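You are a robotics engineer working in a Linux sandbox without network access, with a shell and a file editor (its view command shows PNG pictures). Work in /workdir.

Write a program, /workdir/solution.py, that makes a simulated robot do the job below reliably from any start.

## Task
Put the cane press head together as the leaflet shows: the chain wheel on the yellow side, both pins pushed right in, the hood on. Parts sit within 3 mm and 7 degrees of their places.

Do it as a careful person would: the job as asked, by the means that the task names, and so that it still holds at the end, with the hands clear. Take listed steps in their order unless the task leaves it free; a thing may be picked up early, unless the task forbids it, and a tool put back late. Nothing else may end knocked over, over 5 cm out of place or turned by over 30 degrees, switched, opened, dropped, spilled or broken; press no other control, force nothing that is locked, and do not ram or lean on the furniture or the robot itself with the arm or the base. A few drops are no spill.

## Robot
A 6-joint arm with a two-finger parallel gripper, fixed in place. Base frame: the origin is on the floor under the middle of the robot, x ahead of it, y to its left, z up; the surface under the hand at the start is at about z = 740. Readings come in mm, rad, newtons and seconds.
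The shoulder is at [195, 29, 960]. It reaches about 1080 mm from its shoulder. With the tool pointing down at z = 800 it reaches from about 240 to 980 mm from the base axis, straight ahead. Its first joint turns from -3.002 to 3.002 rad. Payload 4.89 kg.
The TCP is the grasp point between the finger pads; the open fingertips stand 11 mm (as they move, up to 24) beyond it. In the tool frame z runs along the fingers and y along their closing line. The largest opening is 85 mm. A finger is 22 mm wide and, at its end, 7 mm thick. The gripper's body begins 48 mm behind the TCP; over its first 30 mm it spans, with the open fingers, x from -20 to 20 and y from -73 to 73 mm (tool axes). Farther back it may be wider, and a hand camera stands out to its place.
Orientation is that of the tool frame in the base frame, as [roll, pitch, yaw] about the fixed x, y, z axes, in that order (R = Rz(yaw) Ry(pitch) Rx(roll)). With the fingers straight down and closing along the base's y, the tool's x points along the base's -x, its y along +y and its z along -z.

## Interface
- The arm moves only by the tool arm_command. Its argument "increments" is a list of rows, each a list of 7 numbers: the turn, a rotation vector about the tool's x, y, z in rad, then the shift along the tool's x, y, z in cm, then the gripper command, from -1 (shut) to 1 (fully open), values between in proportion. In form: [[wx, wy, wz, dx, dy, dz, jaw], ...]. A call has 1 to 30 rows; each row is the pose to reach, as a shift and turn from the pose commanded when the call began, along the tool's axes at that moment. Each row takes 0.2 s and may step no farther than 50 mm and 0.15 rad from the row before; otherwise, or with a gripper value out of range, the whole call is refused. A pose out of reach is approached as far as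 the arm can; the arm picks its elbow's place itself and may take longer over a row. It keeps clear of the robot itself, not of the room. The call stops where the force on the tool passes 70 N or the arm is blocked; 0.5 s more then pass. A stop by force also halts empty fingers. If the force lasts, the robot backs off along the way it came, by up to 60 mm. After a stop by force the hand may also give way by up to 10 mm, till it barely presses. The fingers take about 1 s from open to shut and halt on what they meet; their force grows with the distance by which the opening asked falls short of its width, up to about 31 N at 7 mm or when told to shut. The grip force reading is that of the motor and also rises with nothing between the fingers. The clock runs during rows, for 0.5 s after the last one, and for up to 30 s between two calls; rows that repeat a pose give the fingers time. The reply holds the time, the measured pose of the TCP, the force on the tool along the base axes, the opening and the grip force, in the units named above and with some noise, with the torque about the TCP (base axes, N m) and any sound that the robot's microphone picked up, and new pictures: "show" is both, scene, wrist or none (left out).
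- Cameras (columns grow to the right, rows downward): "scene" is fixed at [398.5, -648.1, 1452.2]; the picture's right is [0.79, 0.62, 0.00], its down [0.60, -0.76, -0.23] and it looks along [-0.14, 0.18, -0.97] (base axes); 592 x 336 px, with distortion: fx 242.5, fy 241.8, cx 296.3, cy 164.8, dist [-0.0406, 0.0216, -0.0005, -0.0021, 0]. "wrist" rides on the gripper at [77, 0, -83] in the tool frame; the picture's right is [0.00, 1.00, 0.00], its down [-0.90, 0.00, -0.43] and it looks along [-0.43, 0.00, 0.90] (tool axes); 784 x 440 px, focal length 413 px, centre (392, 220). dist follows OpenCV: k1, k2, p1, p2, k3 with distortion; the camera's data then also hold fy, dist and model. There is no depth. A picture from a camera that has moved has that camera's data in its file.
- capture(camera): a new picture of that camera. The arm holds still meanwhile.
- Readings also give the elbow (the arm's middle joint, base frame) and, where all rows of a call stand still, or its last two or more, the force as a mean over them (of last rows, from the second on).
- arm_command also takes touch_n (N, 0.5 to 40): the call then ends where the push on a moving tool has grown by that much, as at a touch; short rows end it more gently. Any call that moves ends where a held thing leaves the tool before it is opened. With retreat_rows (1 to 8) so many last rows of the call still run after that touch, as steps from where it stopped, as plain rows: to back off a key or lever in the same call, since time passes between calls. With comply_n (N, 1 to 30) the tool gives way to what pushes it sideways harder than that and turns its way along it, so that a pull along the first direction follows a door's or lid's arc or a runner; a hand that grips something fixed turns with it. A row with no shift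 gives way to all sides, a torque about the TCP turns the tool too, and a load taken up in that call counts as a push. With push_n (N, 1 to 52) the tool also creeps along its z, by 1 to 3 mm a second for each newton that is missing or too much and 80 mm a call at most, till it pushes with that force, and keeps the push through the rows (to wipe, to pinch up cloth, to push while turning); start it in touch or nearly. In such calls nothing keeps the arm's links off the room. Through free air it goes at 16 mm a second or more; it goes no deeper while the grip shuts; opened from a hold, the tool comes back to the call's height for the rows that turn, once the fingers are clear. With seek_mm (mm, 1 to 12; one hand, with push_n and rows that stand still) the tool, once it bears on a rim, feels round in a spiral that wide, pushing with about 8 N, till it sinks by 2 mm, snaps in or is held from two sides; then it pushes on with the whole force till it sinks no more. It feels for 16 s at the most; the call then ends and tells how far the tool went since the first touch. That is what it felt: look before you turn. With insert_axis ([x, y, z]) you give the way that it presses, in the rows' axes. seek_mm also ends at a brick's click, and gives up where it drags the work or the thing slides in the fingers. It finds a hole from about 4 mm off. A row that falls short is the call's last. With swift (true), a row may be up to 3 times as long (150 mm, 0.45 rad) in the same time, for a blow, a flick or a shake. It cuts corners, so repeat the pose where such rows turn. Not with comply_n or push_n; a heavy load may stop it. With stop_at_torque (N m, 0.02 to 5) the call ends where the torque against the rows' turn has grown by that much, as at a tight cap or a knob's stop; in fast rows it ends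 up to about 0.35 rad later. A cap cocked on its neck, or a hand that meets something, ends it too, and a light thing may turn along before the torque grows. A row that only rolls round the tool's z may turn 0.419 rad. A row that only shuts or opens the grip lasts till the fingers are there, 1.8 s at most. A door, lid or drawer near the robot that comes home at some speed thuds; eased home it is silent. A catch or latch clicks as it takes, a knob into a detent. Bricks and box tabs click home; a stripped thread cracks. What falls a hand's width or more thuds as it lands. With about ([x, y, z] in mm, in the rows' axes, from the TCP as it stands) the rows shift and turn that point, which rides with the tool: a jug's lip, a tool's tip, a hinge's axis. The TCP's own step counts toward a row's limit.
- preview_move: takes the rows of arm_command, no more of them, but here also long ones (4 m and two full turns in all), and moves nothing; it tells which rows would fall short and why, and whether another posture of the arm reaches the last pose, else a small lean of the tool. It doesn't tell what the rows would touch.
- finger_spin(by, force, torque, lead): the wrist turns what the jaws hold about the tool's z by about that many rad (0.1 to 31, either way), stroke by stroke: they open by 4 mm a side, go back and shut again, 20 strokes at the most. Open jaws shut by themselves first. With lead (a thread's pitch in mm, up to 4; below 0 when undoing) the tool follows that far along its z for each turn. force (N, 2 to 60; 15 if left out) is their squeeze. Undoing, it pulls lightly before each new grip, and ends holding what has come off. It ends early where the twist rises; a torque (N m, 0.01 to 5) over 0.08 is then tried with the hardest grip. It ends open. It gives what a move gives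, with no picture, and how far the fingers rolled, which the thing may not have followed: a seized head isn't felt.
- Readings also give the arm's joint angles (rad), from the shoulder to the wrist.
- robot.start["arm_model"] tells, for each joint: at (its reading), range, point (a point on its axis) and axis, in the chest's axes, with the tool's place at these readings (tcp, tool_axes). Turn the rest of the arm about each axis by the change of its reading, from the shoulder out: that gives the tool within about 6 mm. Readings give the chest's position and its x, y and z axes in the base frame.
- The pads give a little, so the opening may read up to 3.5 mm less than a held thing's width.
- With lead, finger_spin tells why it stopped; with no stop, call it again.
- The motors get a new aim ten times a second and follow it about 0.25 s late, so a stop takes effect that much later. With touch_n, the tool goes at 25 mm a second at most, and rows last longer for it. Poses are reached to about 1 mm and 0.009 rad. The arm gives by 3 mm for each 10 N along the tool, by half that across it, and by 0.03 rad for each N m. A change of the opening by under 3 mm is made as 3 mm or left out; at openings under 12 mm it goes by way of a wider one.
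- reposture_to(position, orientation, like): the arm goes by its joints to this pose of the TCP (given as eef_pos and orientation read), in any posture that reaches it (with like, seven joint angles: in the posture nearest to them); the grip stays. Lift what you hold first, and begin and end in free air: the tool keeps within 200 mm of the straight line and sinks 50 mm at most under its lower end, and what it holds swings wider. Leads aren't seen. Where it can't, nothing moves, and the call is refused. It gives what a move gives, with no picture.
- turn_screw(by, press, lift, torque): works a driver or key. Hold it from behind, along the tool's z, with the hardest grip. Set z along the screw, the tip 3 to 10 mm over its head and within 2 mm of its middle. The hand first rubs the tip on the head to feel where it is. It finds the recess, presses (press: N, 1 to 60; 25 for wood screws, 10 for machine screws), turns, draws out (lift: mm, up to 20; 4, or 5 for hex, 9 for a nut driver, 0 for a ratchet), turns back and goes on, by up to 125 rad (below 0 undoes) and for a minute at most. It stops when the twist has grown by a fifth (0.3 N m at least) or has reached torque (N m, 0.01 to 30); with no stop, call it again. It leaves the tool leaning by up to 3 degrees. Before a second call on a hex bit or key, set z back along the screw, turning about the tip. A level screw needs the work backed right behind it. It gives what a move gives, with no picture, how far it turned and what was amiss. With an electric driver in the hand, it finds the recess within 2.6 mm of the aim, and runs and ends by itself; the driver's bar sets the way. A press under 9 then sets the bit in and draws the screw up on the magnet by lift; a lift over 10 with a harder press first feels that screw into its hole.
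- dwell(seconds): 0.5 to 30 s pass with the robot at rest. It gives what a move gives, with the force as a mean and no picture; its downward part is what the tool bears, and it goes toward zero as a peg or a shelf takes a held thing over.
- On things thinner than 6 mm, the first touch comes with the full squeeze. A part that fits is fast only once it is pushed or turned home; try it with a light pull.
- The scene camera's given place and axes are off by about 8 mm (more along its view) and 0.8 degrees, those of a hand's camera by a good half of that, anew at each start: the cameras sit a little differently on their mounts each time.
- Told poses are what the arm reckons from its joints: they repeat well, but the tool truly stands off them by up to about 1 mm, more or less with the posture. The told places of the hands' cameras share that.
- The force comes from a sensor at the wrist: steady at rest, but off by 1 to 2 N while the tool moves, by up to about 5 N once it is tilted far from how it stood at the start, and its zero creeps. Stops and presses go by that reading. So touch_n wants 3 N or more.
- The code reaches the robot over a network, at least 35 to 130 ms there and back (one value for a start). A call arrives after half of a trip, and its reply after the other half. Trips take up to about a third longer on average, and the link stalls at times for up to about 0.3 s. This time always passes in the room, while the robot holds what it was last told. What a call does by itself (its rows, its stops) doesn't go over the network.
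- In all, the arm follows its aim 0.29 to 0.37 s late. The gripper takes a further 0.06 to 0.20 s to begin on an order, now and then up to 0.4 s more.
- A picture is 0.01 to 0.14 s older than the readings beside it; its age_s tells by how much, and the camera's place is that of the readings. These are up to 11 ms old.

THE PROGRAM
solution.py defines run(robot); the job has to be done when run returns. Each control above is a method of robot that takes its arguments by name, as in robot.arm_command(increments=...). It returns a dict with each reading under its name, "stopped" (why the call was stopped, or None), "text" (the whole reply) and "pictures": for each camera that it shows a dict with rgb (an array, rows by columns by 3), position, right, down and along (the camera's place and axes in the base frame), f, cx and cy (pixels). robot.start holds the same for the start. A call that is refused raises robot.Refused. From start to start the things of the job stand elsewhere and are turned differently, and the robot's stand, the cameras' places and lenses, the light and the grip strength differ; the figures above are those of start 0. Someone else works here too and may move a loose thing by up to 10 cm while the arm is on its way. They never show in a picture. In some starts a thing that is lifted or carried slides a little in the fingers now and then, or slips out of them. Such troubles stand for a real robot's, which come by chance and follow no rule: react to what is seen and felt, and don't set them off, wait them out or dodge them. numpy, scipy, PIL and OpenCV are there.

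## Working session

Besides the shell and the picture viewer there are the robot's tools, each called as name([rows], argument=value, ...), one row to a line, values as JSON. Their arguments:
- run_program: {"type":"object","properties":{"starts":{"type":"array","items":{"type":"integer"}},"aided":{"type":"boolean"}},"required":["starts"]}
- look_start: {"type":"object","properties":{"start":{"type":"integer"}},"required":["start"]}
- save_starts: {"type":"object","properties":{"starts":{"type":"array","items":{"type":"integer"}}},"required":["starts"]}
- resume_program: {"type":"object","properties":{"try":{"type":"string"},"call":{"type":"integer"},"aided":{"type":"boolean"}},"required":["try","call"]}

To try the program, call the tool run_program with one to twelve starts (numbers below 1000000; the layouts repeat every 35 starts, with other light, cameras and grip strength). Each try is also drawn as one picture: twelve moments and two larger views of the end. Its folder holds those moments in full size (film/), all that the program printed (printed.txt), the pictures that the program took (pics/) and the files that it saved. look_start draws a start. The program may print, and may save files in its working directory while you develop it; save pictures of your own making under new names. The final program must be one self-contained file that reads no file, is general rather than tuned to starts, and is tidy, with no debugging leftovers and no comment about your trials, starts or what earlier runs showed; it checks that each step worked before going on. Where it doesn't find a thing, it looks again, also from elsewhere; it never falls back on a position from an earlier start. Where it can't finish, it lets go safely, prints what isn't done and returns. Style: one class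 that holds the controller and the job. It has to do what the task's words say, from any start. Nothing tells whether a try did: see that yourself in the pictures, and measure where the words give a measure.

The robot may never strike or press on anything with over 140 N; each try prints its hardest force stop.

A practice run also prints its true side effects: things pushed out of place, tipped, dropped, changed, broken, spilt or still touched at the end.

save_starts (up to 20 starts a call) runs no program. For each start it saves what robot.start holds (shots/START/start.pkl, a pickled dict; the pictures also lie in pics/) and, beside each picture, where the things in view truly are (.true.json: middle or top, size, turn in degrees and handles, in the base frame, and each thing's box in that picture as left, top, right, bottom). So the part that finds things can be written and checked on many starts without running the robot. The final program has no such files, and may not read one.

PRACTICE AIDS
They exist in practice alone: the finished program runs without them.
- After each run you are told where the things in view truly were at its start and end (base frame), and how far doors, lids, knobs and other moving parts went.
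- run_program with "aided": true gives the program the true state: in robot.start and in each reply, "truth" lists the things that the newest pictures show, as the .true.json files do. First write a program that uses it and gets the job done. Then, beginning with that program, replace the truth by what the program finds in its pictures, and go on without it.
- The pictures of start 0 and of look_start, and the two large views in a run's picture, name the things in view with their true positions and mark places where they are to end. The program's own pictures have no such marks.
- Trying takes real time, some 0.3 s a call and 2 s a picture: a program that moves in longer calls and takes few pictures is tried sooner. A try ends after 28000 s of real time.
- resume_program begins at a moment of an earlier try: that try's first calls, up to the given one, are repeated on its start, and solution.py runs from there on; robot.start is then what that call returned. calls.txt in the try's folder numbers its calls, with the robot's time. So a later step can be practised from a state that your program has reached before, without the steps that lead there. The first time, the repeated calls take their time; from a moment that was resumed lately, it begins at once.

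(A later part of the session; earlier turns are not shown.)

```bash
cd /workdir && cat src/a_geometry.py src/b_models.py
```

```text
"""Assembles the cane press head in the leaflet's order.

Everything is measured with the hand camera: colour masks propose where a part lies, and the edges of
its model, fitted to several pictures, give its pose. Lengths are in mm; poses are 4 x 4 matrices.
"""
import itertools
from functools import lru_cache
from types import SimpleNamespace as Record

import cv2
import numpy as np
from scipy.spatial import ConvexHull, cKDTree
from scipy.spatial.transform import Rotation

X, Y, Z = np.eye(3)
DEGREES = np.r_[1, 1, 1, np.radians([1, 1, 1])]  # turns a twist in mm and degrees into mm and rad
FIXTURE_SIZE = 200.0  # things with a longer diagonal stand level on the table
TABLE_GUESS = 740.0
TABLE_TINT = (-0.29, 0.15)  # log red/green and log blue/green of the table in white light
LINK_RADIUS = 60.0
# Joint angles within which the arm meets neither the robot's mast nor itself, and keeps off its singular postures.
EASY_ANGLES = np.array([(-1.88, 2.05), (-np.inf, np.inf), (0.2, np.inf), (0.3, np.inf), (0.36, 2.5), (-np.inf, np.inf)])
TRAVEL_ROOM = 20.0
WORK_ROOM = 2.0
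BACK_OFF = 45.0  # how far the hand stands back from a grip, along the fingers
LIFT = 30.0  # how far a part is lifted straight up
INSHORE = 170.0  # how far in from the table's edge a part is brought before it is carried high
HOVER = 10.0  # how far from the mouth of its guides a part waits for the last look
RELEASE = 9.0  # how far the fingers open to let go
MOST_LEAN = 62.0
TOUCH = 6.0  # N
FAINT, DOUBTFUL, CONVINCING, BEYOND_DOUBT = 0.15, 0.25, 0.4, 0.5  # merits of a fit
STILL_THERE, FRAME_SUPPORT, STILL_HELD, WELL_SEEN, CLEARLY_SEEN = 0.22, 0.3, 0.42, 0.52, 0.7  # shares of a model's edges that are found
CLEAR_GROOVE = 60.0  # pixels of edge
FRAME_VIEWS = (330, 0, 75), (310, 35, 0), (290, -15, 0), (330, 0, -75)  # range, slant, roll
SURVEY_PLACES = (270, 110), (270, -120), (-20, -140), (-220, -120), (-400, -120), (-400, 110), (-220, 110), (-20, 110)
SURVEY_SHIFTS = (0, 0, 0), (90, -50, 30), (-90, 50, -30)  # each new survey looks from elsewhere
SLIDES = ([(x, z, 0) for x, z in ((0, 0), (0, 3), (0, 6), (0, 9), (3, 0), (-3, 0), (3, 3), (-3, 3), (6, 0), (-6, 0))]
          + [(0, 0, tilt) for tilt in (10, -10, 20, -20, 35, -35)])  # across, along and round the pads
ASIDES = (0, 0), (0, 0), (0, 2), (0, -2), (2, 0), (-2, 0)
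MOST_SETBACKS = 20


# ---------------------------------------------------------------------------------------------- poses

def unit(v):
    v = np.asarray(v, float)
    return v / np.maximum(np.linalg.norm(v, axis=-1, keepdims=True), 1e-12)


def pose(place=(0, 0, 0), axes=None):
    T = np.eye(4)
    T[:3, 3] = place
    if axes is not None:
        T[:3, :3] = axes
    return T


def shift(x=0.0, y=0.0, z=0.0):
    return pose((x, y, z))


def twist(v):
    """The pose made of a shift and a rotation vector."""
    return pose(v[:3], cv2.Rodrigues(np.array(v[3:], float))[0])


def untwist(T):
    return np.r_[T[:3, 3], Rotation.from_matrix(T[:3, :3]).as_rotvec()]


def turn(axis, degrees):
    return twist(np.r_[0, 0, 0, np.radians(degrees) * np.asarray(axis, float)])


def inv(T):
    return pose(-T[:3, :3].T @ T[:3, 3], T[:3, :3].T)


def apply(T, points):
    return np.asarray(points, float) @ T[:3, :3].T + T[:3, 3]


def moved(T, by):
    return pose(by) @ T


def nudged(T, v):
    """The pose shifted, and turned about its own place, along the base's axes."""
    return pose(T[:3, 3] + v[:3], twist(v)[:3, :3] @ T[:3, :3])


def distinct(poses, kind, count, degrees):
    """The first so many poses that differ from each other in attitude."""
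    kept, taken = [], np.zeros((1, 3, 3))
    for T in poses:
        if len(kept) < count and (taken * T[:3, :3]).sum((1, 2)).max() < 1 + 2 * np.cos(np.radians(degrees)):
            kept.append(T)
            taken = np.concatenate([taken, (T @ kind.symmetry)[:, :3, :3]])
    return kept


def gap(A, B):
    """Distance and angle (degrees) between two poses."""
    cosine = (np.trace(A[:3, :3].T @ B[:3, :3]) - 1) / 2
    return np.linalg.norm(A[:3, 3] - B[:3, 3]), np.degrees(np.arccos(np.clip(cosine, -1, 1)))


def lean(T):
    """Angle (degrees) between the tool's z and straight down."""
    return np.degrees(np.arccos(np.clip(-T[..., 2, 2], -1, 1)))


def tool_pose(place, closing, approach):
    return pose(place, np.c_[np.cross(closing, approach), closing, approach])


# --------------------------------------------------------------------------------------------- solids

def box(x0, x1, y0, y1, z0, z1):
    return np.array(list(itertools.product((x0, x1), (y0, y1), (z0, z1))), float)


def lathe(profile, n=20):
    """Corners of a round body about x, from (x, radius) pairs."""
    a = (np.arange(n) + 0.5) * 2 * np.pi / n
    return np.vstack([np.c_[np.full(n, x), r * np.cos(a), r * np.sin(a)] for x, r in profile])


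def plate(a, b, radius, z0, z1):
    """Corners of a level plate with half sides a and b and rounded corners."""
    t = np.linspace(0, np.pi / 2, 4)
    quarter = np.c_[a - radius * (1 - np.cos(t)), b - radius * (1 - np.sin(t))]
    return np.vstack([np.c_[quarter * (i, j), np.full(len(t), z)] for i in (1, -1) for j in (1, -1) for z in (z0, z1)])


def mirrored(piece, *axes):
    pieces = [piece]
    for axis in axes:
        pieces += [p * (1 - 2 * axis) for p in pieces]
    return pieces


def solid(pieces, spacing=None):
    """A union of convex pieces; with a spacing, also sample points on the edges that can be seen."""
    hulls = [ConvexHull(p) for p in pieces]
    planes = [h.equations[np.unique(h.equations.round(4) + 0.0, axis=0, return_index=True)[1]] for h in hulls]
    corners = np.vstack(pieces)
    body = Record(pieces=pieces, hulls=hulls, corners=corners, low=corners.min(0), high=corners.max(0),
                  planes=np.vstack(planes), first=np.cumsum([0] + [len(p) for p in planes[:-1]]))
    if spacing:
        sample_edges(body, spacing)
    return body


def sample_edges(body, spacing):
    rows = []
    for hull in body.hulls:
        for face, others in enumerate(hull.neighbors):
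            for k, other in enumerate(others):
                n1, n2 = hull.equations[face, :3], hull.equations[other, :3]
                if face < other and n1 @ n2 < 0.9999:
                    a, b = hull.points[np.delete(hull.simplices[face], k)]
                    n = max(1, round(np.linalg.norm(b - a) / spacing))
                    rows += [(a + (b - a) * (i + 0.5) / n, (b - a) / n, n1, n2) for i in range(n)]
    point, step, n1, n2 = np.array(rows).transpose(1, 0, 2)
    # How much of a small ring round an edge lies in the body tells a crease from a flush joint.
    t = (np.arange(48)[:, None] + 0.3) * np.pi / 24
    ring = point[:, None] + 0.05 * (np.cos(t) * n1[:, None] + np.sin(t) * np.cross(unit(step), n1)[:, None])
    filled = (distance(body, ring.reshape(-1, 3)) < 1e-6).reshape(len(point), -1).mean(1)
    crease = np.abs(filled - 0.5) > 0.1
    keep = (filled < 0.9) & (crease | ((n1 * n2).sum(1) > 0.8))
    keep &= np.isin(np.arange(len(point)), np.unique(point.round(2), axis=0, return_index=True)[1])
    body.point, body.step, body.n1, body.n2, body.crease = (v[keep] for v in (point, step, n1, n2, crease))


def some_edges(body, keep):
    """The same body with only some of its edge samples."""
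    return Record(**{**vars(body), **{key: getattr(body, key)[keep] for key in ("point", "step", "n1", "n2", "crease")}})


def skin(body, spacing):
    """Points spread over the body's surface."""
    points = []
    for hull in body.hulls:
        for a, b, c in hull.points[hull.simplices]:
            n = int(max(np.linalg.norm([b - a, c - a, c - b], axis=1)) / spacing) + 1
            i, j = np.nonzero(np.add.outer(np.arange(n + 1), np.arange(n + 1)) <= n)
            points.append(a + np.outer(i / n, b - a) + np.outer(j / n, c - a))
    points = np.vstack([body.corners] + points)
    points = points[np.unique((points / spacing).round(), axis=0, return_index=True)[1]]
    return points[distance(body, points) > -1]


def distance(body, points):
    """A lower bound of each point's distance from the body; negative inside."""
    return np.maximum.reduceat(body.planes[:, :3] @ points.T + body.planes[:, 3:], body.first).min(0)


def hides(body, points, eye, grow):
    """Whether the body, grown by so much, stands between each point and the eye."""
    height = body.planes[:, :3] @ points.T + body.planes[:, 3:] - grow
    rate = body.planes[:, :3] @ (eye - points).T
    entering = rate < -1e-9
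    t = -height / np.where(entering, rate, np.maximum(rate, 1e-9))
    enter = np.maximum.reduceat(np.where(entering, t, 0), body.first)
    leave = np.minimum.reduceat(np.where(entering, 1, t), body.first)
    return (np.maximum(enter, 0) < np.minimum(leave, 1)).any(0)


def visible_edges(body, eye):
    """Indices of the edge samples that show from the eye."""
    ray = eye - body.point
    front1, front2 = (ray * body.n1).sum(1) > 0, (ray * body.n2).sum(1) > 0
    index = np.flatnonzero((body.crease & front1) | (front1 != front2))
    return index[~hides(body, body.point[index], eye, -0.08)]


# --------------------------------------------------------------------------------------------- models
# The frame's origin is on the table under its middle, with x towards the yellow cheek and y away from
# the lettering. Parts have their origin in the middle, pins in their head; rollers and pins lie along x.

CHEEK, POST_FACE, POST_TOP, SLOT_FLOOR, HOLE_HEIGHT = 60.0, 30.0, 166.0, 38.0, 142.8
BOARD_TOP, BASE_TOP = 10.0, 12.0
LETTERING = box(-48, 48, -60, -38, 12, 12)
PIN_SHOULDER, PIN_TIP = 9.0, 77.0
GROOVE = 7.5  # radius
KEEP_OUT = box(60, 700, -1500, 1500, 0, 300)  # the space over an adjoining table, measured from the joint


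def frame_pieces():
    post = np.vstack([box(52, 68, 13, POST_FACE, 12, POST_TOP - 4), box(56, 64, 17, 26, POST_TOP - 1, POST_TOP)])
    base = np.vstack([plate(99.6, 61.6, 3, 0, 11.4), box(-69, 69, -34, 34, 0, 12)])
    return ([base] + mirrored(post, X, Y) + mirrored(box(52, 68, -13, 13, 12, SLOT_FLOOR), X)
            + mirrored(box(-30, 30, 30, 33, 12, 15.5), Y))


def bearing_pieces(height, top_groove, bottom_groove):
    h, r = height / 2, GROOVE
    arc = [(r * np.cos(a), r * np.sin(a)) for a in np.linspace(0, np.pi, 7)]
    strips = [np.array([(x, y, z) for x in (-12.8, 12.8) for y, depth in pair
                        for z in (depth * bottom_groove - h, h - depth * top_groove)]) for pair in zip(arc, arc[1:])]
    return strips + mirrored(box(-12.8, 12.8, r, 12.2, -h, h), Y) + mirrored(box(8.8, 12.8, 12.2, 17, -h, h), X, Y)


def pan_pieces():
    def ring(inset, z):
        corners = plate(43.9 - inset, 27.9 - inset, 6 - inset, z, z)[np.arange(32) % 8 < 4]
        return corners[np.argsort(np.arctan2(corners[:, 1], corners[:, 0]))]

    floor = np.vstack([ring(3.2 * (1 - np.sin(a)), -6.8 - 3.2 * np.cos(a)) for a in np.linspace(0, np.pi / 2, 4)])
    wall = np.array([ring(inset, z) for inset in (0, 2) for z in (-6.8, 9.3)])
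    return [floor] + [np.vstack([wall[:, k - 1], wall[:, k]]) for k in range(16)]


def roller_pieces(chain_wheel):
    pieces = [lathe([(-46, 18), (-44, 20), (44, 20), (46, 18)], 24), lathe([(-77, 7), (77, 7)], 16)]
    return pieces + [lathe([(77, 20), (81.5, 20)], 24)] * chain_wheel


def pin_pieces():
    return [lathe([(-9, 8), (-7, 10), (PIN_SHOULDER - 1, 10), (PIN_SHOULDER, 9)]),
            lathe([(PIN_SHOULDER, 3), (PIN_TIP - 5, 3), (PIN_TIP, 0.6)], 12)]


def hood_pieces():
    knob = [lathe([(-1.5, 9.5), (2, 13), (16, 13), (19, 10)]), lathe([(-7.5, 6), (-1.5, 6)], 12)]
    return [plate(72.5, 34.5, 2.5, -19, -7.5)] + [apply(turn(Y, -90), p) for p in knob]


def leaflet_pieces():
    return [np.vstack([box(-210, 210, -96, 96, 0, 0), box(-210, 210, 56, 58, 265, 265)])]


def fingertip(opening):
    """How far the fingertips stand beyond the TCP: the fingers swing on links."""
    return np.sqrt(56.6 ** 2 - (opening / 2 - 5.4) ** 2) - 31.8


@lru_cache(maxsize=None)
def hand(opening):
    """The gripper and its cameras in the tool frame, with points on them for collision checks."""
    h, tip = opening / 2, fingertip(opening)
    finger = [box(-11, 11, h, h + 7.5, tip - 38, tip), box(-8, 8, h + 7, h + 13.5, tip - 40, tip - 5),
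              np.vstack([box(-19.5, 19.5, h + 1, h + 14, tip - 50, tip - 39), box(-19.5, 19.5, 7, 19, -85, -75)]),
              np.vstack([box(-19.5, 19.5, h + 7, h + 30, tip - 54, tip - 41), box(-19.5, 19.5, 40, 62 + h / 5, -95, -72)])]
    palm = np.vstack([box(-19, 19, -21, 21, -50, -48), box(-19, 19, -43, 43, -100, -72)])
    base = apply(turn(Y, 90), lathe([(96, 38), (200, 40)], 12))
    camera = apply(shift(83, 0, -104) @ turn(Y, -25.5), box(-14, 14, -14, 14, -14, 14))
    stalk = np.vstack([box(36, 38, -6, 6, -134, -120), box(70, 72, -6, 6, -118, -104)])
    gripper = [p for piece in finger for p in mirrored(piece, Y)] + [palm]
    body = solid(gripper)
    body.skin = skin(solid(gripper + [base, camera, stalk, box(-57, -30, -21, 21, -130, -84)]), 6.0)
    return body


def grips(tip, closing, down, width, leans=(0,), cost=0.0, sides=(1, -1)):
    """Grips with the fingertips' middle at a point of the part, leaning about the closing line."""
    approaches = [apply(turn(closing, angle), down) for angle in leans]
    return [Record(pose=tool_pose(tip - approach * fingertip(width), closing * side, approach), width=width, cost=cost)
            for approach in approaches for side in sides]


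def bearing_grips(height):
    half, found = np.array([12.8, 17, height / 2]), []
    for end, (overlap, cost) in itertools.product((Z, -Z), ((12, 0), (8.5, 0.5))):
        found += grips(end * (half[2] - overlap), X, -end, 25.6, (0, 8, -8, 16, -16, 25, -25, 35, -35), cost)
    for (closing, cost), angle, less in itertools.product(((X, 1), (Y, 1), (Z, 2)), np.arange(0, 360, 7.5), (0, 5)):
        approach = apply(turn(closing, angle), np.roll(closing, 1))
        spare = half - 3.5 - 11 * np.abs(np.cross(closing, approach))
        depth = min(4, *(spare[k] / abs(approach[k]) for k in range(3) if abs(approach[k]) > 0.3)) - less
        found += grips(approach * depth, closing, approach, 2 * half @ closing, cost=cost + max(0, 1 - depth) / 4)
    return found


def pan_grips():
    leans, found = (0, 10, -10, 20, -20, 30, -30, 40, -40), []
    for x, (z, cost) in itertools.product((0, 8, -8, 11, -11, 25, -25), ((-2, 0), (2, 0.6))):
        found += grips(np.array([x, 0, z]), Y, -Z, 56, leans if abs(x) in (0, 25) else (0, 4, -4), cost + abs(x) / 50)
    for wall in (43.2 * X, -43.2 * X, 27.2 * Y, -27.2 * Y):
        found += grips(wall + Z, unit(wall), -Z, 1.7, leans, 3)
    return found


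def roller_grips():
    found = []
    for spin, (depth, cost) in itertools.product(range(-40, 41, 10), ((12, 0), (8, 0.5), (5, 1.2))):
        across, down = apply(turn(X, spin), [Y, -Z])
        for x in (9, -9, 11, -11):
            found += grips(x * X + depth * down, across, down, 40, cost=cost + abs(x) / 30, sides=[-np.sign(x)])
        found += grips(depth * down, across, down, 40, cost=cost)
        for x in (0, 22, -22) if depth == 5 else ():
            found += grips(x * X + depth * down, across, down, 40, (10, -10, 20, -20, 30, -30, 45, -45), cost + abs(x) / 15)
    return found


def pin_grips():
    found = []
    for spin, (depth, cost) in itertools.product((0, 15, -15, 30, -30), ((9, 0), (5.5, 0.6))):
        across, down = apply(turn(X, spin), [Y, -Z])
        for angle in (0, -12, -24, -36, 15):
            approach = apply(turn(across, angle), down)
            tip = approach * depth + X * (PIN_SHOULDER - 2.5 - 11 * np.cos(np.radians(angle)) - depth * max(0, approach[0]))
            found += grips(tip, across, approach, 20, cost=cost + (angle > 0), sides=(1,))
    # Shallow grips on the head and the shaft serve to bring a pin out of a tight place.
    for (x, width), spin, angle in itertools.product(((-7, 20), (25, 6)), (0, 12, -12), (0, 15, -15, 30, -30)):
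        across, down = apply(turn(X, spin), [Y, -Z])
        found += grips(x * X + down * (4 - abs(angle) / 10 - abs(spin) / 6), across, down, width, (angle,), 4 + abs(spin) / 12)
    return found


def hood_grips():
    return [grip for yaw, angle in itertools.product(range(0, 180, 30), (0, 12, -12, 24, -24, 36, -36))
            for grip in grips(Z * (11 * np.sin(np.radians(abs(angle))) - 2), apply(turn(Z, yaw), X), -Z, 26, (angle,),
                              np.sin(np.radians(yaw)) / 2)]


def make_kind(name, pieces, patches, spacing, symmetry=(), **traits):
    """A kind of thing.

    patches: convex pieces and their colours; symmetry: turns that leave it the same; rests and tilts: how it
    may lie; offsets: how far it may be from the ground under its blob; spins: whether it is round about x;
    slide: how far it may run down its guides when let go; deck: the height at which parts may lie on it;
    foil: the colours that stand out against it, each with the pieces of it where they don't; snug: how near its
    seat it should come to lie; swivel: how far it may turn between the fingers, being held by a round knob;
    telltale: the edges that tell its top from its bottom.
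    """
    body = solid(pieces, spacing)
    kind = Record(name=name, body=body, patches=patches, symmetry=np.array([np.eye(4), *symmetry]), grips=[],
                  skin=skin(body, max(4.0, spacing)), size=float(np.linalg.norm(body.high - body.low)),
                  rests=[np.eye(4)], tilts=[np.eye(4)], offsets=[0 * Z], spins=False, slide=0, stand=None, deck=0,
                  foil={}, snug=2.3, swivel=0, telltale=None)
    vars(kind).update(traits)
    return kind


def tilts(degrees):
    return [np.eye(4)] + [turn(axis, degrees) for axis in (X, -X, Y, -Y)]


def bearing_kind(name, colour, height, top_groove, bottom_groove):
    symmetry = [turn(Z, 180)] + [turn(X, 180), turn(Y, 180)] * (top_groove == bottom_groove)
    patch = box(-12.3, 12.3, -16, 16, 0.5 - height / 2, height / 2 - 0.5)
    kind = make_kind(name, bearing_pieces(height, top_groove, bottom_groove), [(colour, patch)], 2.5, symmetry,
                     rests=[np.eye(4), turn(X, 90), turn(Y, 90), turn(X, 180)], tilts=tilts(22),
                     grips=bearing_grips(height), slide=60)
    if top_groove != bottom_groove:
        kind.telltale = some_edges(kind.body, np.abs(kind.body.point[:, 1]) < GROOVE + 0.1)
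    return kind


def make_kinds():
    half = [turn(Z, 180)]
    frame, drive, pin, hood, leaflet = frame_pieces(), roller_pieces(True), pin_pieces(), hood_pieces(), leaflet_pieces()
    rim = mirrored(box(70, 99, -61, 61, 0, 11.4), X) + mirrored(box(-70, 70, 34, 61, 0, 11.4), Y)
    paint = [("green", piece) for piece in rim] + [("yellow" if post[0, 0] > 0 else "green", post) for post in frame[1:5]]
    board = box(-130, 130, -150, 150, 0, BOARD_TOP)
    steel = [("pale", piece) for piece in drive[:2]]
    roller_stand = make_kind("stand", mirrored(box(52, 68, -16, 16, -28, 0), X), [], 8)
    pin_stand = make_kind("stand", [box(11.5, 21, -10, 10, -19, 1), box(61, 72, -10, 10, -19, 1)], [], 8)
    roller = dict(offsets=[0 * Z, 8 * Z], spins=True, grips=roller_grips(), stand=roller_stand)
    foil = dict(pale=[LETTERING], dark=[LETTERING], red=[], bronze=[post for colour, post in paint if colour == "yellow"])
    kinds = [make_kind("frame", frame, paint, 5, deck=BASE_TOP, foil=foil, offsets=np.mgrid[-45:46:45, -45:46:45, 0:1].reshape(3, -1).T),
             make_kind("leaflet", leaflet, [("paper", leaflet[0])], 14),
             make_kind("side table", [KEEP_OUT], [], 100),
             make_kind("board", [board], [("wood", board)], 12, half, deck=BOARD_TOP),
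             make_kind("hood", hood, [("pale", plate(72.5, 34.5, 2.5, -8, -7.5)), ("dark", hood[1])], 4, half,
                       tilts=tilts(10), grips=hood_grips(), swivel=4),
             make_kind("drive roller", drive, steel + [("dark", drive[2])], 4, **roller),
             make_kind("plain roller", drive[:2], steel, 4, half, **roller),
             make_kind("pan", pan_pieces(), [("pale", plate(44, 28, 5, 9, 10))], 4, half, tilts=tilts(11), grips=pan_grips(),
                       deck=-7, foil=dict(bronze=[]), snug=1.6),
             make_kind("pin", pin, [("red", pin[0]), ("pale", pin[1])], 3, tilts=[np.eye(4), turn(Y, 6)], offsets=[0 * Z, 9 * Z],
                       spins=True, grips=pin_grips(), stand=pin_stand),
             bearing_kind("nylon bearing", "pale", 42, 1, 1),
             bearing_kind("cap bearing", "dark", 36, 0, 1),
             bearing_kind("bronze bearing", "bronze", 22, 1, 0)]
    return {kind.name: kind for kind in kinds}


def leaflet_steps():
    """The parts in the leaflet's order, each with its seat in the frame and the way in which it goes in."""
    def step(name, seat, way=-Z):
        return Record(name=name, seat=seat, way=way, part=None, done=False)

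    def one(name, height):
        return [step(name, shift(z=height))]

    def pair(name, height):
        return [step(name, shift(x, 0, height)) for x in (CHEEK, -CHEEK)]

    pins = [step("pin", shift(x, -POST_FACE - PIN_SHOULDER, HOLE_HEIGHT) @ turn(Z, 90), Y) for x in (CHEEK, -CHEEK)]
    return (one("pan", 23) + pair("bronze bearing", 49) + one("drive roller", 59.5) + pair("nylon bearing", 81)
            + one("plain roller", 101.5) + pair("cap bearing", 120) + pins + one("hood", 177))
```

```bash
cd /workdir && cat src/c_pictures.py src/d_arm.py
```

```text
# ------------------------------------------------------------------------------------------- pictures

def told_camera(picture):
    axes = np.c_[picture["right"], picture["down"], picture["along"]]
    return pose(picture["position"], Rotation.from_matrix(axes).as_matrix())


def pixels(view, points):
    return view.centre + view.f * points[..., :2] / np.maximum(points[..., 2:], 1.0)


def sample(image, uv):
    return cv2.remap(image, uv.astype(np.float32), None, cv2.INTER_LINEAR)


def outline(view, points):
    """The picture's polygon for a convex piece given in camera axes, in sixteenths of a pixel."""
    front = points[:, 2] > 10
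    if not front.all():
        a, b = points[front][:, None], points[~front][None]
        points = np.vstack([points[front], (a + (b - a) * (a[..., 2:] - 10) / (a[..., 2:] - b[..., 2:])).reshape(-1, 3)])
    return cv2.convexHull((16 * pixels(view, points)).astype(np.int32)) if len(points) else np.full((1, 1, 2), -99)


def draw(view, pieces, M, margin=0):
    """The mask of convex pieces that stand at M in camera axes."""
    mask = np.zeros(view.rgb.shape[:2], np.uint8)
    for piece in pieces:
        cv2.fillConvexPoly(mask, outline(view, apply(M, piece)).astype(np.int32), 1, shift=4)
    return cv2.dilate(mask, np.ones((2 * margin + 1,) * 2, np.uint8)) > 0


def sum_inside(image, polygon):
    low = np.maximum(polygon.min((0, 1)) // 16, 0)
    high = np.maximum(polygon.max((0, 1)) // 16 + 2, 0)
    crop = image[low[1]:high[1], low[0]:high[0]]
    if not crop.size:
        return 0.0
    mask = cv2.fillConvexPoly(np.zeros(crop.shape, np.uint8), (polygon - 16 * low).astype(np.int32), 1, shift=4)
    return cv2.mean(crop, mask)[0] * cv2.countNonZero(mask)


def colour_masks(rgb, table_tint):
    """How well each pixel matches each colour, from -100 to 100. The table serves as the colour reference."""
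    rgb = rgb.astype(np.float32)
    log = np.log(cv2.GaussianBlur(rgb, (0, 0), 0.8) + 4)
    u = log[..., 0] - log[..., 1] - table_tint[0] + TABLE_TINT[0]
    v = log[..., 2] - log[..., 1] - table_tint[1] + TABLE_TINT[1]
    on_table = np.hypot(u - TABLE_TINT[0], v - TABLE_TINT[1]) < 0.1
    light = log[..., 1] - (np.percentile(log[..., 1][on_table], 60) if on_table.mean() > 0.02 else 5.0)

    def every(*margins):
        return np.clip(np.minimum.reduce(margins), -1, 1).astype(np.float32)

    grey = every((u + 0.15) / 0.04, (0.12 - u) / 0.04, (v + 0.19 - 0.1 * np.clip(light, -0.4, 0.3)) / 0.04, (0.12 - v) / 0.04)
    olive = every((u + 0.2) / 0.05, (0.08 - u) / 0.04, (0.08 - v) / 0.05, (-0.5 - light) / 0.1)
    glare = np.minimum(every((rgb[..., 0] - 232) / 8, (-0.1 - v) / 0.04), 0)
    masks = dict(
        table=every((-0.16 - u) / 0.04, (v - 0.05) / 0.04),
        wood=every(u / 0.03, (0.42 - u) / 0.06, (-0.16 - v) / 0.04, (v + 0.75) / 0.1),
        green=every((-0.13 - u) / 0.06, (-0.1 - v) / 0.06),
        yellow=every(u / 0.06, (0.38 - u) / 0.06, (-0.65 - v) / 0.12),
        red=every((u - 0.42) / 0.1, (v + 0.55) / 0.1),
        paper=grey,
        pale=np.minimum(grey, np.clip((light + 0.55) / 0.15, -0.3, 1)),
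        dark=np.maximum(every(grey, (-0.3 - light) / 0.12), every((-1.0 - light) / 0.2, (v + 0.5) / 0.1)),
        bronze=np.maximum.reduce([every((u - 0.1) / 0.05, (-0.47 + 0.1 * np.clip(light, -0.6, 0.4) - v) / 0.07),
                                  np.minimum(olive, 0.2), glare]))
    return {colour: cv2.medianBlur(np.rint(100 * mask, dtype=np.float32), 5).astype(np.int8) for colour, mask in masks.items()}


def find_edges(view, uv, normal, reach):
    """Offset along each normal to the best edge within reach (pixels), and how clear that edge is (0 to 1)."""
    s = np.arange(-reach - 1, reach + 1.01, 0.5)
    line = uv[:, None] + normal[:, None] * s[:, None]
    along = normal[:, None, ::-1] * (1, -1)
    profile = sum(sample(view.smooth, line + k * along) for k in (-1.2, 0, 1.2)) / 3
    slope = np.linalg.norm(profile[:, 2:] - profile[:, :-2], axis=2)
    before, here, after = slope[:, :-2], slope[:, 1:-1], slope[:, 2:]
    clear = np.clip((here - 1.2) / (0.07 * profile[:, 2:-2].mean(2) + 2), 0, 4) * ((here >= before) & (here >= after))
    k = np.arange(len(uv)), (np.sqrt(clear) * np.exp(-(s[2:-2] / reach) ** 2)).argmax(1)
    fraction = (before[k] - after[k]) / np.minimum(before[k] - 2 * here[k] + after[k], -1e-6)
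    return s[2:-2][k[1]] + 0.25 * np.clip(fraction, -1, 1), np.minimum(clear[k], 1)

class CanePress:
    """The robot's controller, its picture of the table, and the job."""

    def __init__(self, robot):
        self.robot = robot
        self.reply = robot.start
        self.aim = self.measured()
        self.opening = 85.0
        self.arm = self.read_arm(robot.start)
        self.mount = inv(self.aim) @ told_camera(robot.start["pictures"]["wrist"])
        self.mount_error = np.eye(4)
        self.calibrated = False
        self.table_z = TABLE_GUESS
        self.table_tint = TABLE_TINT
        self.table_edge = None
        self.kinds = make_kinds()
        self.frame = None
        self.things = []
        self.held = None
        self.way_out = None
        self.goal = self.aim
        self.mishaps = []
        self.steps = leaflet_steps()
        self.variations = itertools.cycle(SURVEY_SHIFTS)
        self.variation = SURVEY_SHIFTS[0]

    # ------------------------------------------------------------------------------------ kinematics

    @staticmethod
    def read_arm(start):
        model = start["arm_model"]
        chest = pose(start["chest position"], np.transpose(start["chest axes"]))
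        used = np.flatnonzero(np.linalg.norm(model["axis"], axis=1) > 0.5)
        tool = pose(model["tcp"], Rotation.from_matrix(np.transpose(model["tool_axes"])).as_matrix())
        limits = np.clip(np.array(model["range"])[used] + (0.15, -0.15), EASY_ANGLES[:, :1], EASY_ANGLES[:, 1:])
        return Record(at=np.array(model["at"])[used], limits=limits, tool=chest @ tool,
                      point=apply(chest, model["point"])[used], axis=unit(model["axis"] @ chest[:3, :3].T)[used])

    def forward(self, q):
        """Tool poses, joint places and joint axes for rows of joint angles."""
        T = np.tile(np.eye(4), (len(q), 1, 1))
        points, axes = np.zeros((2, len(q), 6, 3))
        for j, (point, axis) in enumerate(zip(self.arm.point, self.arm.axis)):
            points[:, j], axes[:, j] = T[:, :3, :3] @ point + T[:, :3, 3], T[:, :3, :3] @ axis
            joint = np.tile(np.eye(4), (len(q), 1, 1))
            joint[:, :3, :3] = Rotation.from_rotvec(np.outer(q[:, j] - self.arm.at[j], axis)).as_matrix()
            joint[:, :3, 3] = point - joint[:, :3, :3] @ point
            T = T @ joint
        return T @ self.arm.tool, points, axes

    def joints(self, poses):
        """Joint angles for tool poses, elbow up, and whether each pose is reached with room to spare."""
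        poses = np.reshape(poses, (-1, 4, 4))
        out = poses[:, :2, 3] - self.arm.point[0, :2]
        bearing = np.arctan2(out[:, 1], out[:, 0]) - 0.17
        q = np.tile([0.0, 0.4, 1.5, 1.9, np.pi / 2, 0.0], (len(poses), 1))
        q[:, 0], q[:, 5] = bearing, bearing - np.arctan2(-poses[:, 1, 0], -poses[:, 0, 0])
        for _ in range(14):
            T, points, axes = self.forward(q)
            twist_left = Rotation.from_matrix(poses[:, :3, :3] @ T[:, :3, :3].transpose(0, 2, 1)).as_rotvec()
            error = np.hstack([(poses[:, :3, 3] - T[:, :3, 3]) / 400, twist_left])
            if np.abs(error).max() < 1e-5:
                break
            J = np.concatenate([np.cross(axes, T[:, None, :3, 3] - points) / 400, axes], axis=2)
            step = np.linalg.solve(J @ J.transpose(0, 2, 1) + 1e-4 * np.eye(6), J @ error[..., None])[..., 0]
            q += step / np.maximum(1, np.abs(step).max(1, keepdims=True) / 0.5)
            q[:, 2] = np.maximum(q[:, 2], 0.1)
        q[:, 5] = (q[:, 5] + np.pi) % (2 * np.pi) - np.pi
        return q, ((q > self.arm.limits[:, 0]) & (q < self.arm.limits[:, 1])).all(1) & (np.abs(error).max(1) < 2e-3)

    def outward(self, place):
        """The level direction from the robot to a place."""
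        return unit((place - self.arm.point[0]) * (1, 1, 0))

    # ------------------------------------------------------------------------------------- clearance

    def clearance(self, points, ignore=None, reach=30.0):
        """The least distance, up to reach, from the points to the table and the things on it."""
        least = min(reach, points[:, 2].min() - self.table_z)
        bounds = box(*np.c_[points.min(0), points.max(0)].ravel())
        for thing in self.things:
            if thing is self.held or thing is ignore:
                continue
            to_thing, low, high = inv(thing.pose), thing.kind.body.low - least, thing.kind.body.high + least
            corners = apply(to_thing, bounds)
            if (corners.max(0) > low).all() and (corners.min(0) < high).all():
                local = apply(to_thing, points)
                near = ((local > low) & (local < high)).all(1)
                if near.any():
                    least = min(least, distance(thing.kind.body, local[near]).min())
            if least < 0:
                break
        return least

    def hand_room(self, T, opening, ignore=None):
        """Clearance of the hand at a pose. Small things are also tried against the fingers, point by point."""
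        body = hand(round(opening))
        least = self.clearance(apply(T, body.skin), ignore, 12.0)
        for thing in self.others(ignore):
            if 0 < least and thing is not self.held and gap(thing.pose, T)[0] < 70 + thing.kind.size / 2 < 170:
                least = min(least, distance(body, apply(inv(T) @ thing.pose, thing.kind.skin)).min())
        return least

    def arm_room(self, q):
        """Clearance of the forearm and the wrist, taken as a chain of balls."""
        _, points, axes = self.forward(np.reshape(q, (-1, 6)))
        points[:, 5] += axes[:, 5] * ((points[:, 4] - points[:, 5]) * axes[:, 5]).sum(1, keepdims=True)
        balls = np.linspace(points[:, 2:5], points[:, 3:6], 8).reshape(-1, 3)
        return self.clearance(balls, reach=LINK_RADIUS + 30) - LINK_RADIUS

    def room(self, T):
        """Clearance of the hand as it is now, with what it holds, at a pose."""
        points = hand(round(self.width())).skin
        if self.held:
            points = np.vstack([points, apply(self.held.in_hand, self.held.kind.skin)])
        return self.clearance(apply(T, points))

    # ---------------------------------------------------------------------------------------- motion

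    def measured(self):
        return pose(self.reply["eef_pos"], Rotation.from_euler("xyz", self.reply["orientation"]).as_matrix())

    def width(self):
        return self.reply["opening"] if self.held else self.opening

    def follow(self, poses, **options):
        """Runs through the poses, a row each. Returns False if the arm was stopped on the way."""
        while poses:
            rows = [untwist(inv(self.aim) @ poses[0])]
            if np.linalg.norm(rows[0][:3]) > 49 or np.linalg.norm(rows[0][3:]) > 0.148:
                poses = [self.aim @ twist(rows[0] / 2)] + poses
                continue
            for T in poses[1:30]:
                row = untwist(inv(self.aim) @ T)
                if np.linalg.norm(row[3:] - rows[-1][3:]) > 0.149:
                    break
                rows.append(row)
            jaw = self.opening / 42.5 - 1
            increments = [[float(v) for v in (*row[3:], *row[:3] / 10, jaw)] for row in rows]
            self.reply = self.robot.arm_command(increments=increments, **options)
            wanted, poses = poses[len(rows) - 1], poses[len(rows):]
            miss = untwist(inv(wanted) @ self.measured())
            arrived = not self.reply["stopped"] and np.linalg.norm(miss[:3]) < 8
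            trust = 0 if options else 0.4 if np.linalg.norm(miss[:3]) < 1.3 else 0.9
            self.aim = wanted @ twist(miss * trust) if arrived else self.measured()
            if self.held and self.opening == 0:
                self.mind_grip()
            if not arrived:
                return False
        return True

    def mind_grip(self):
        """Keeps the held part's pose up to date, and notices when it has left the fingers."""
        self.held.pose = self.measured() @ self.held.in_hand
        if self.reply["opening"] < self.held.grip.width - 6 or (self.reply["stopped"] and self.reply["opening"] < 1):
            thing, self.held = self.held, None
            self.forget(thing)
            raise RuntimeError(f"the {thing.kind.name} slipped out of the fingers")

    def forget(self, thing):
        self.things = [other for other in self.things if other is not thing]

    def line(self, T, step=30.0, **options):
        """A straight move."""
        v = untwist(inv(self.aim) @ T)
        n = int(max(np.linalg.norm(v[:3]) / step, np.linalg.norm(v[3:]) / 0.1)) + 1
        return self.follow([self.aim @ twist(v * i / n) for i in range(1, n + 1)], **options)

    def creep(self, T, touch, slow_start=0.0, slow_end=0.0):
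        """A straight move that ends at a touch, slowest over its first and last stretches (mm)."""
        v = untwist(inv(self.aim) @ T)
        length, done, poses = max(np.linalg.norm(v[:3]), 0.1), 0.0, []
        while done < length:
            slow = done < slow_start or done > length - slow_end - 0.01
            done = min(length, done + 1.4 if slow else min(done + 12, length - slow_end))
            poses.append(self.aim @ twist(v * done / length))
        return self.follow(poses, touch_n=touch)

    def set_fingers(self, opening):
        self.opening = min(opening, 85.0)
        self.follow([self.aim])

    def leg(self, path):
        """Rows along a path of postures, starting and ending gently."""
        poses = self.forward(path)[0]
        steps = np.array([gap(a, b) for a, b in zip(poses, poses[1:])])
        effort = np.r_[0, np.cumsum((steps / (47, 7.9)).max(1) + 1e-9)]
        n = int(effort[-1] + 1.1) + 1
        pace = np.cumsum(np.minimum(1, 0.45 * np.minimum(np.arange(n) + 1, n - np.arange(n))))
        return np.column_stack([np.interp(pace / pace[-1] * effort[-1], effort, angles) for angles in path.T])

    def raised(self, T, height):
        """The pose lifted to at least this height over the table, and drawn in as far as the arm needs."""
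        T = moved(T, Z * max(0, self.table_z + height - T[2, 3]))
        options = [moved(T, -self.outward(T[:3, 3]) * d) for d in range(0, 300, 15)]
        return options[self.joints(options)[1].argmax()]

    def rise(self, T, height):
        """The postures on a straight line from a pose up to this height; just one if it is that high already."""
        return self.joints(np.linspace(T, self.raised(T, height), 21) if T[2, 3] < self.table_z + height - 5 else T)[0]

    def travel(self, T):
        """Goes to a pose by the lowest way that keeps clear of everything."""
        self.goal, ends, best = T, (self.room(self.aim), self.room(T)), None
        for height in (0, 130, 190, 250, 300, 350, 420):
            up, down = self.rise(self.aim, height), self.rise(T, height)[::-1]
            q = np.vstack([self.leg(path) for path in (up, np.linspace(up[-1], down[0], 41), down) if len(path) > 1])
            fine = np.vstack([(np.vstack([up[:1], q[:-1]]) + q) / 2, q[:-1]])
            spare = self.arm_room(fine) - 10
            for S in self.forward(fine)[0]:
                wanted = min(TRAVEL_ROOM, *(end - 2 + 0.15 * gap(S, E)[0] for end, E in zip(ends, (self.aim, T))))
                spare = min(spare, self.room(S) - wanted)
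                if best and spare < best[0]:
                    break
            if best is None or spare > best[0]:
                best = spare, q
            if spare >= 0:
                break
        if best[0] < -10:
            raise RuntimeError("no clear way for the arm")
        if not self.follow(list(self.forward(best[1])[0][:-1]) + [T, T]):
            raise RuntimeError("the arm was stopped on its way")

    def viewpoint(self, target, range_, slant=0.0, roll=0.0, thing=None):
        """A tool pose from which the camera looks at the target, as near as can be to the range and slant asked for."""
        out = self.outward(target)
        side = np.cross(Z, out)
        options, best = [], (np.inf, None)
        for extra, further, bank in itertools.product(range(0, 45, 7), (0, 60, 120), (0, 20, -20)):
            T = turn(out, bank) @ turn(side, -slant - extra) @ tool_pose((0, 0, 0), side, -Z) @ turn(Z, roll)
            camera = T @ self.mount
            T = moved(T, target - camera[:3, 2] * (range_ + further) - camera[:3, 3])
            options.append((extra / 7 + further / 80 + abs(bank) / 8, T))
        options.sort(key=lambda option: option[0])
        for (cost, T), q, reached in zip(options, *self.joints([T for _, T in options])):
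            if reached and cost < best[0] and self.room(T) > TRAVEL_ROOM and self.arm_room(q) > TRAVEL_ROOM:
                cost += 10 * self.hidden_share(thing, (T @ self.mount)[:3, 3]) if thing else 0
                best = min(best, (cost, T), key=lambda option: option[0])
        return best[1]

    def hidden_share(self, thing, eye):
        points = apply(thing.pose, thing.kind.skin[::7])
        return np.mean(np.any([hides(other.kind.body, apply(inv(other.pose), points), apply(inv(other.pose), eye), 0)
                               for other in self.others(thing) if other.kind.name != "stand"], axis=0))
```

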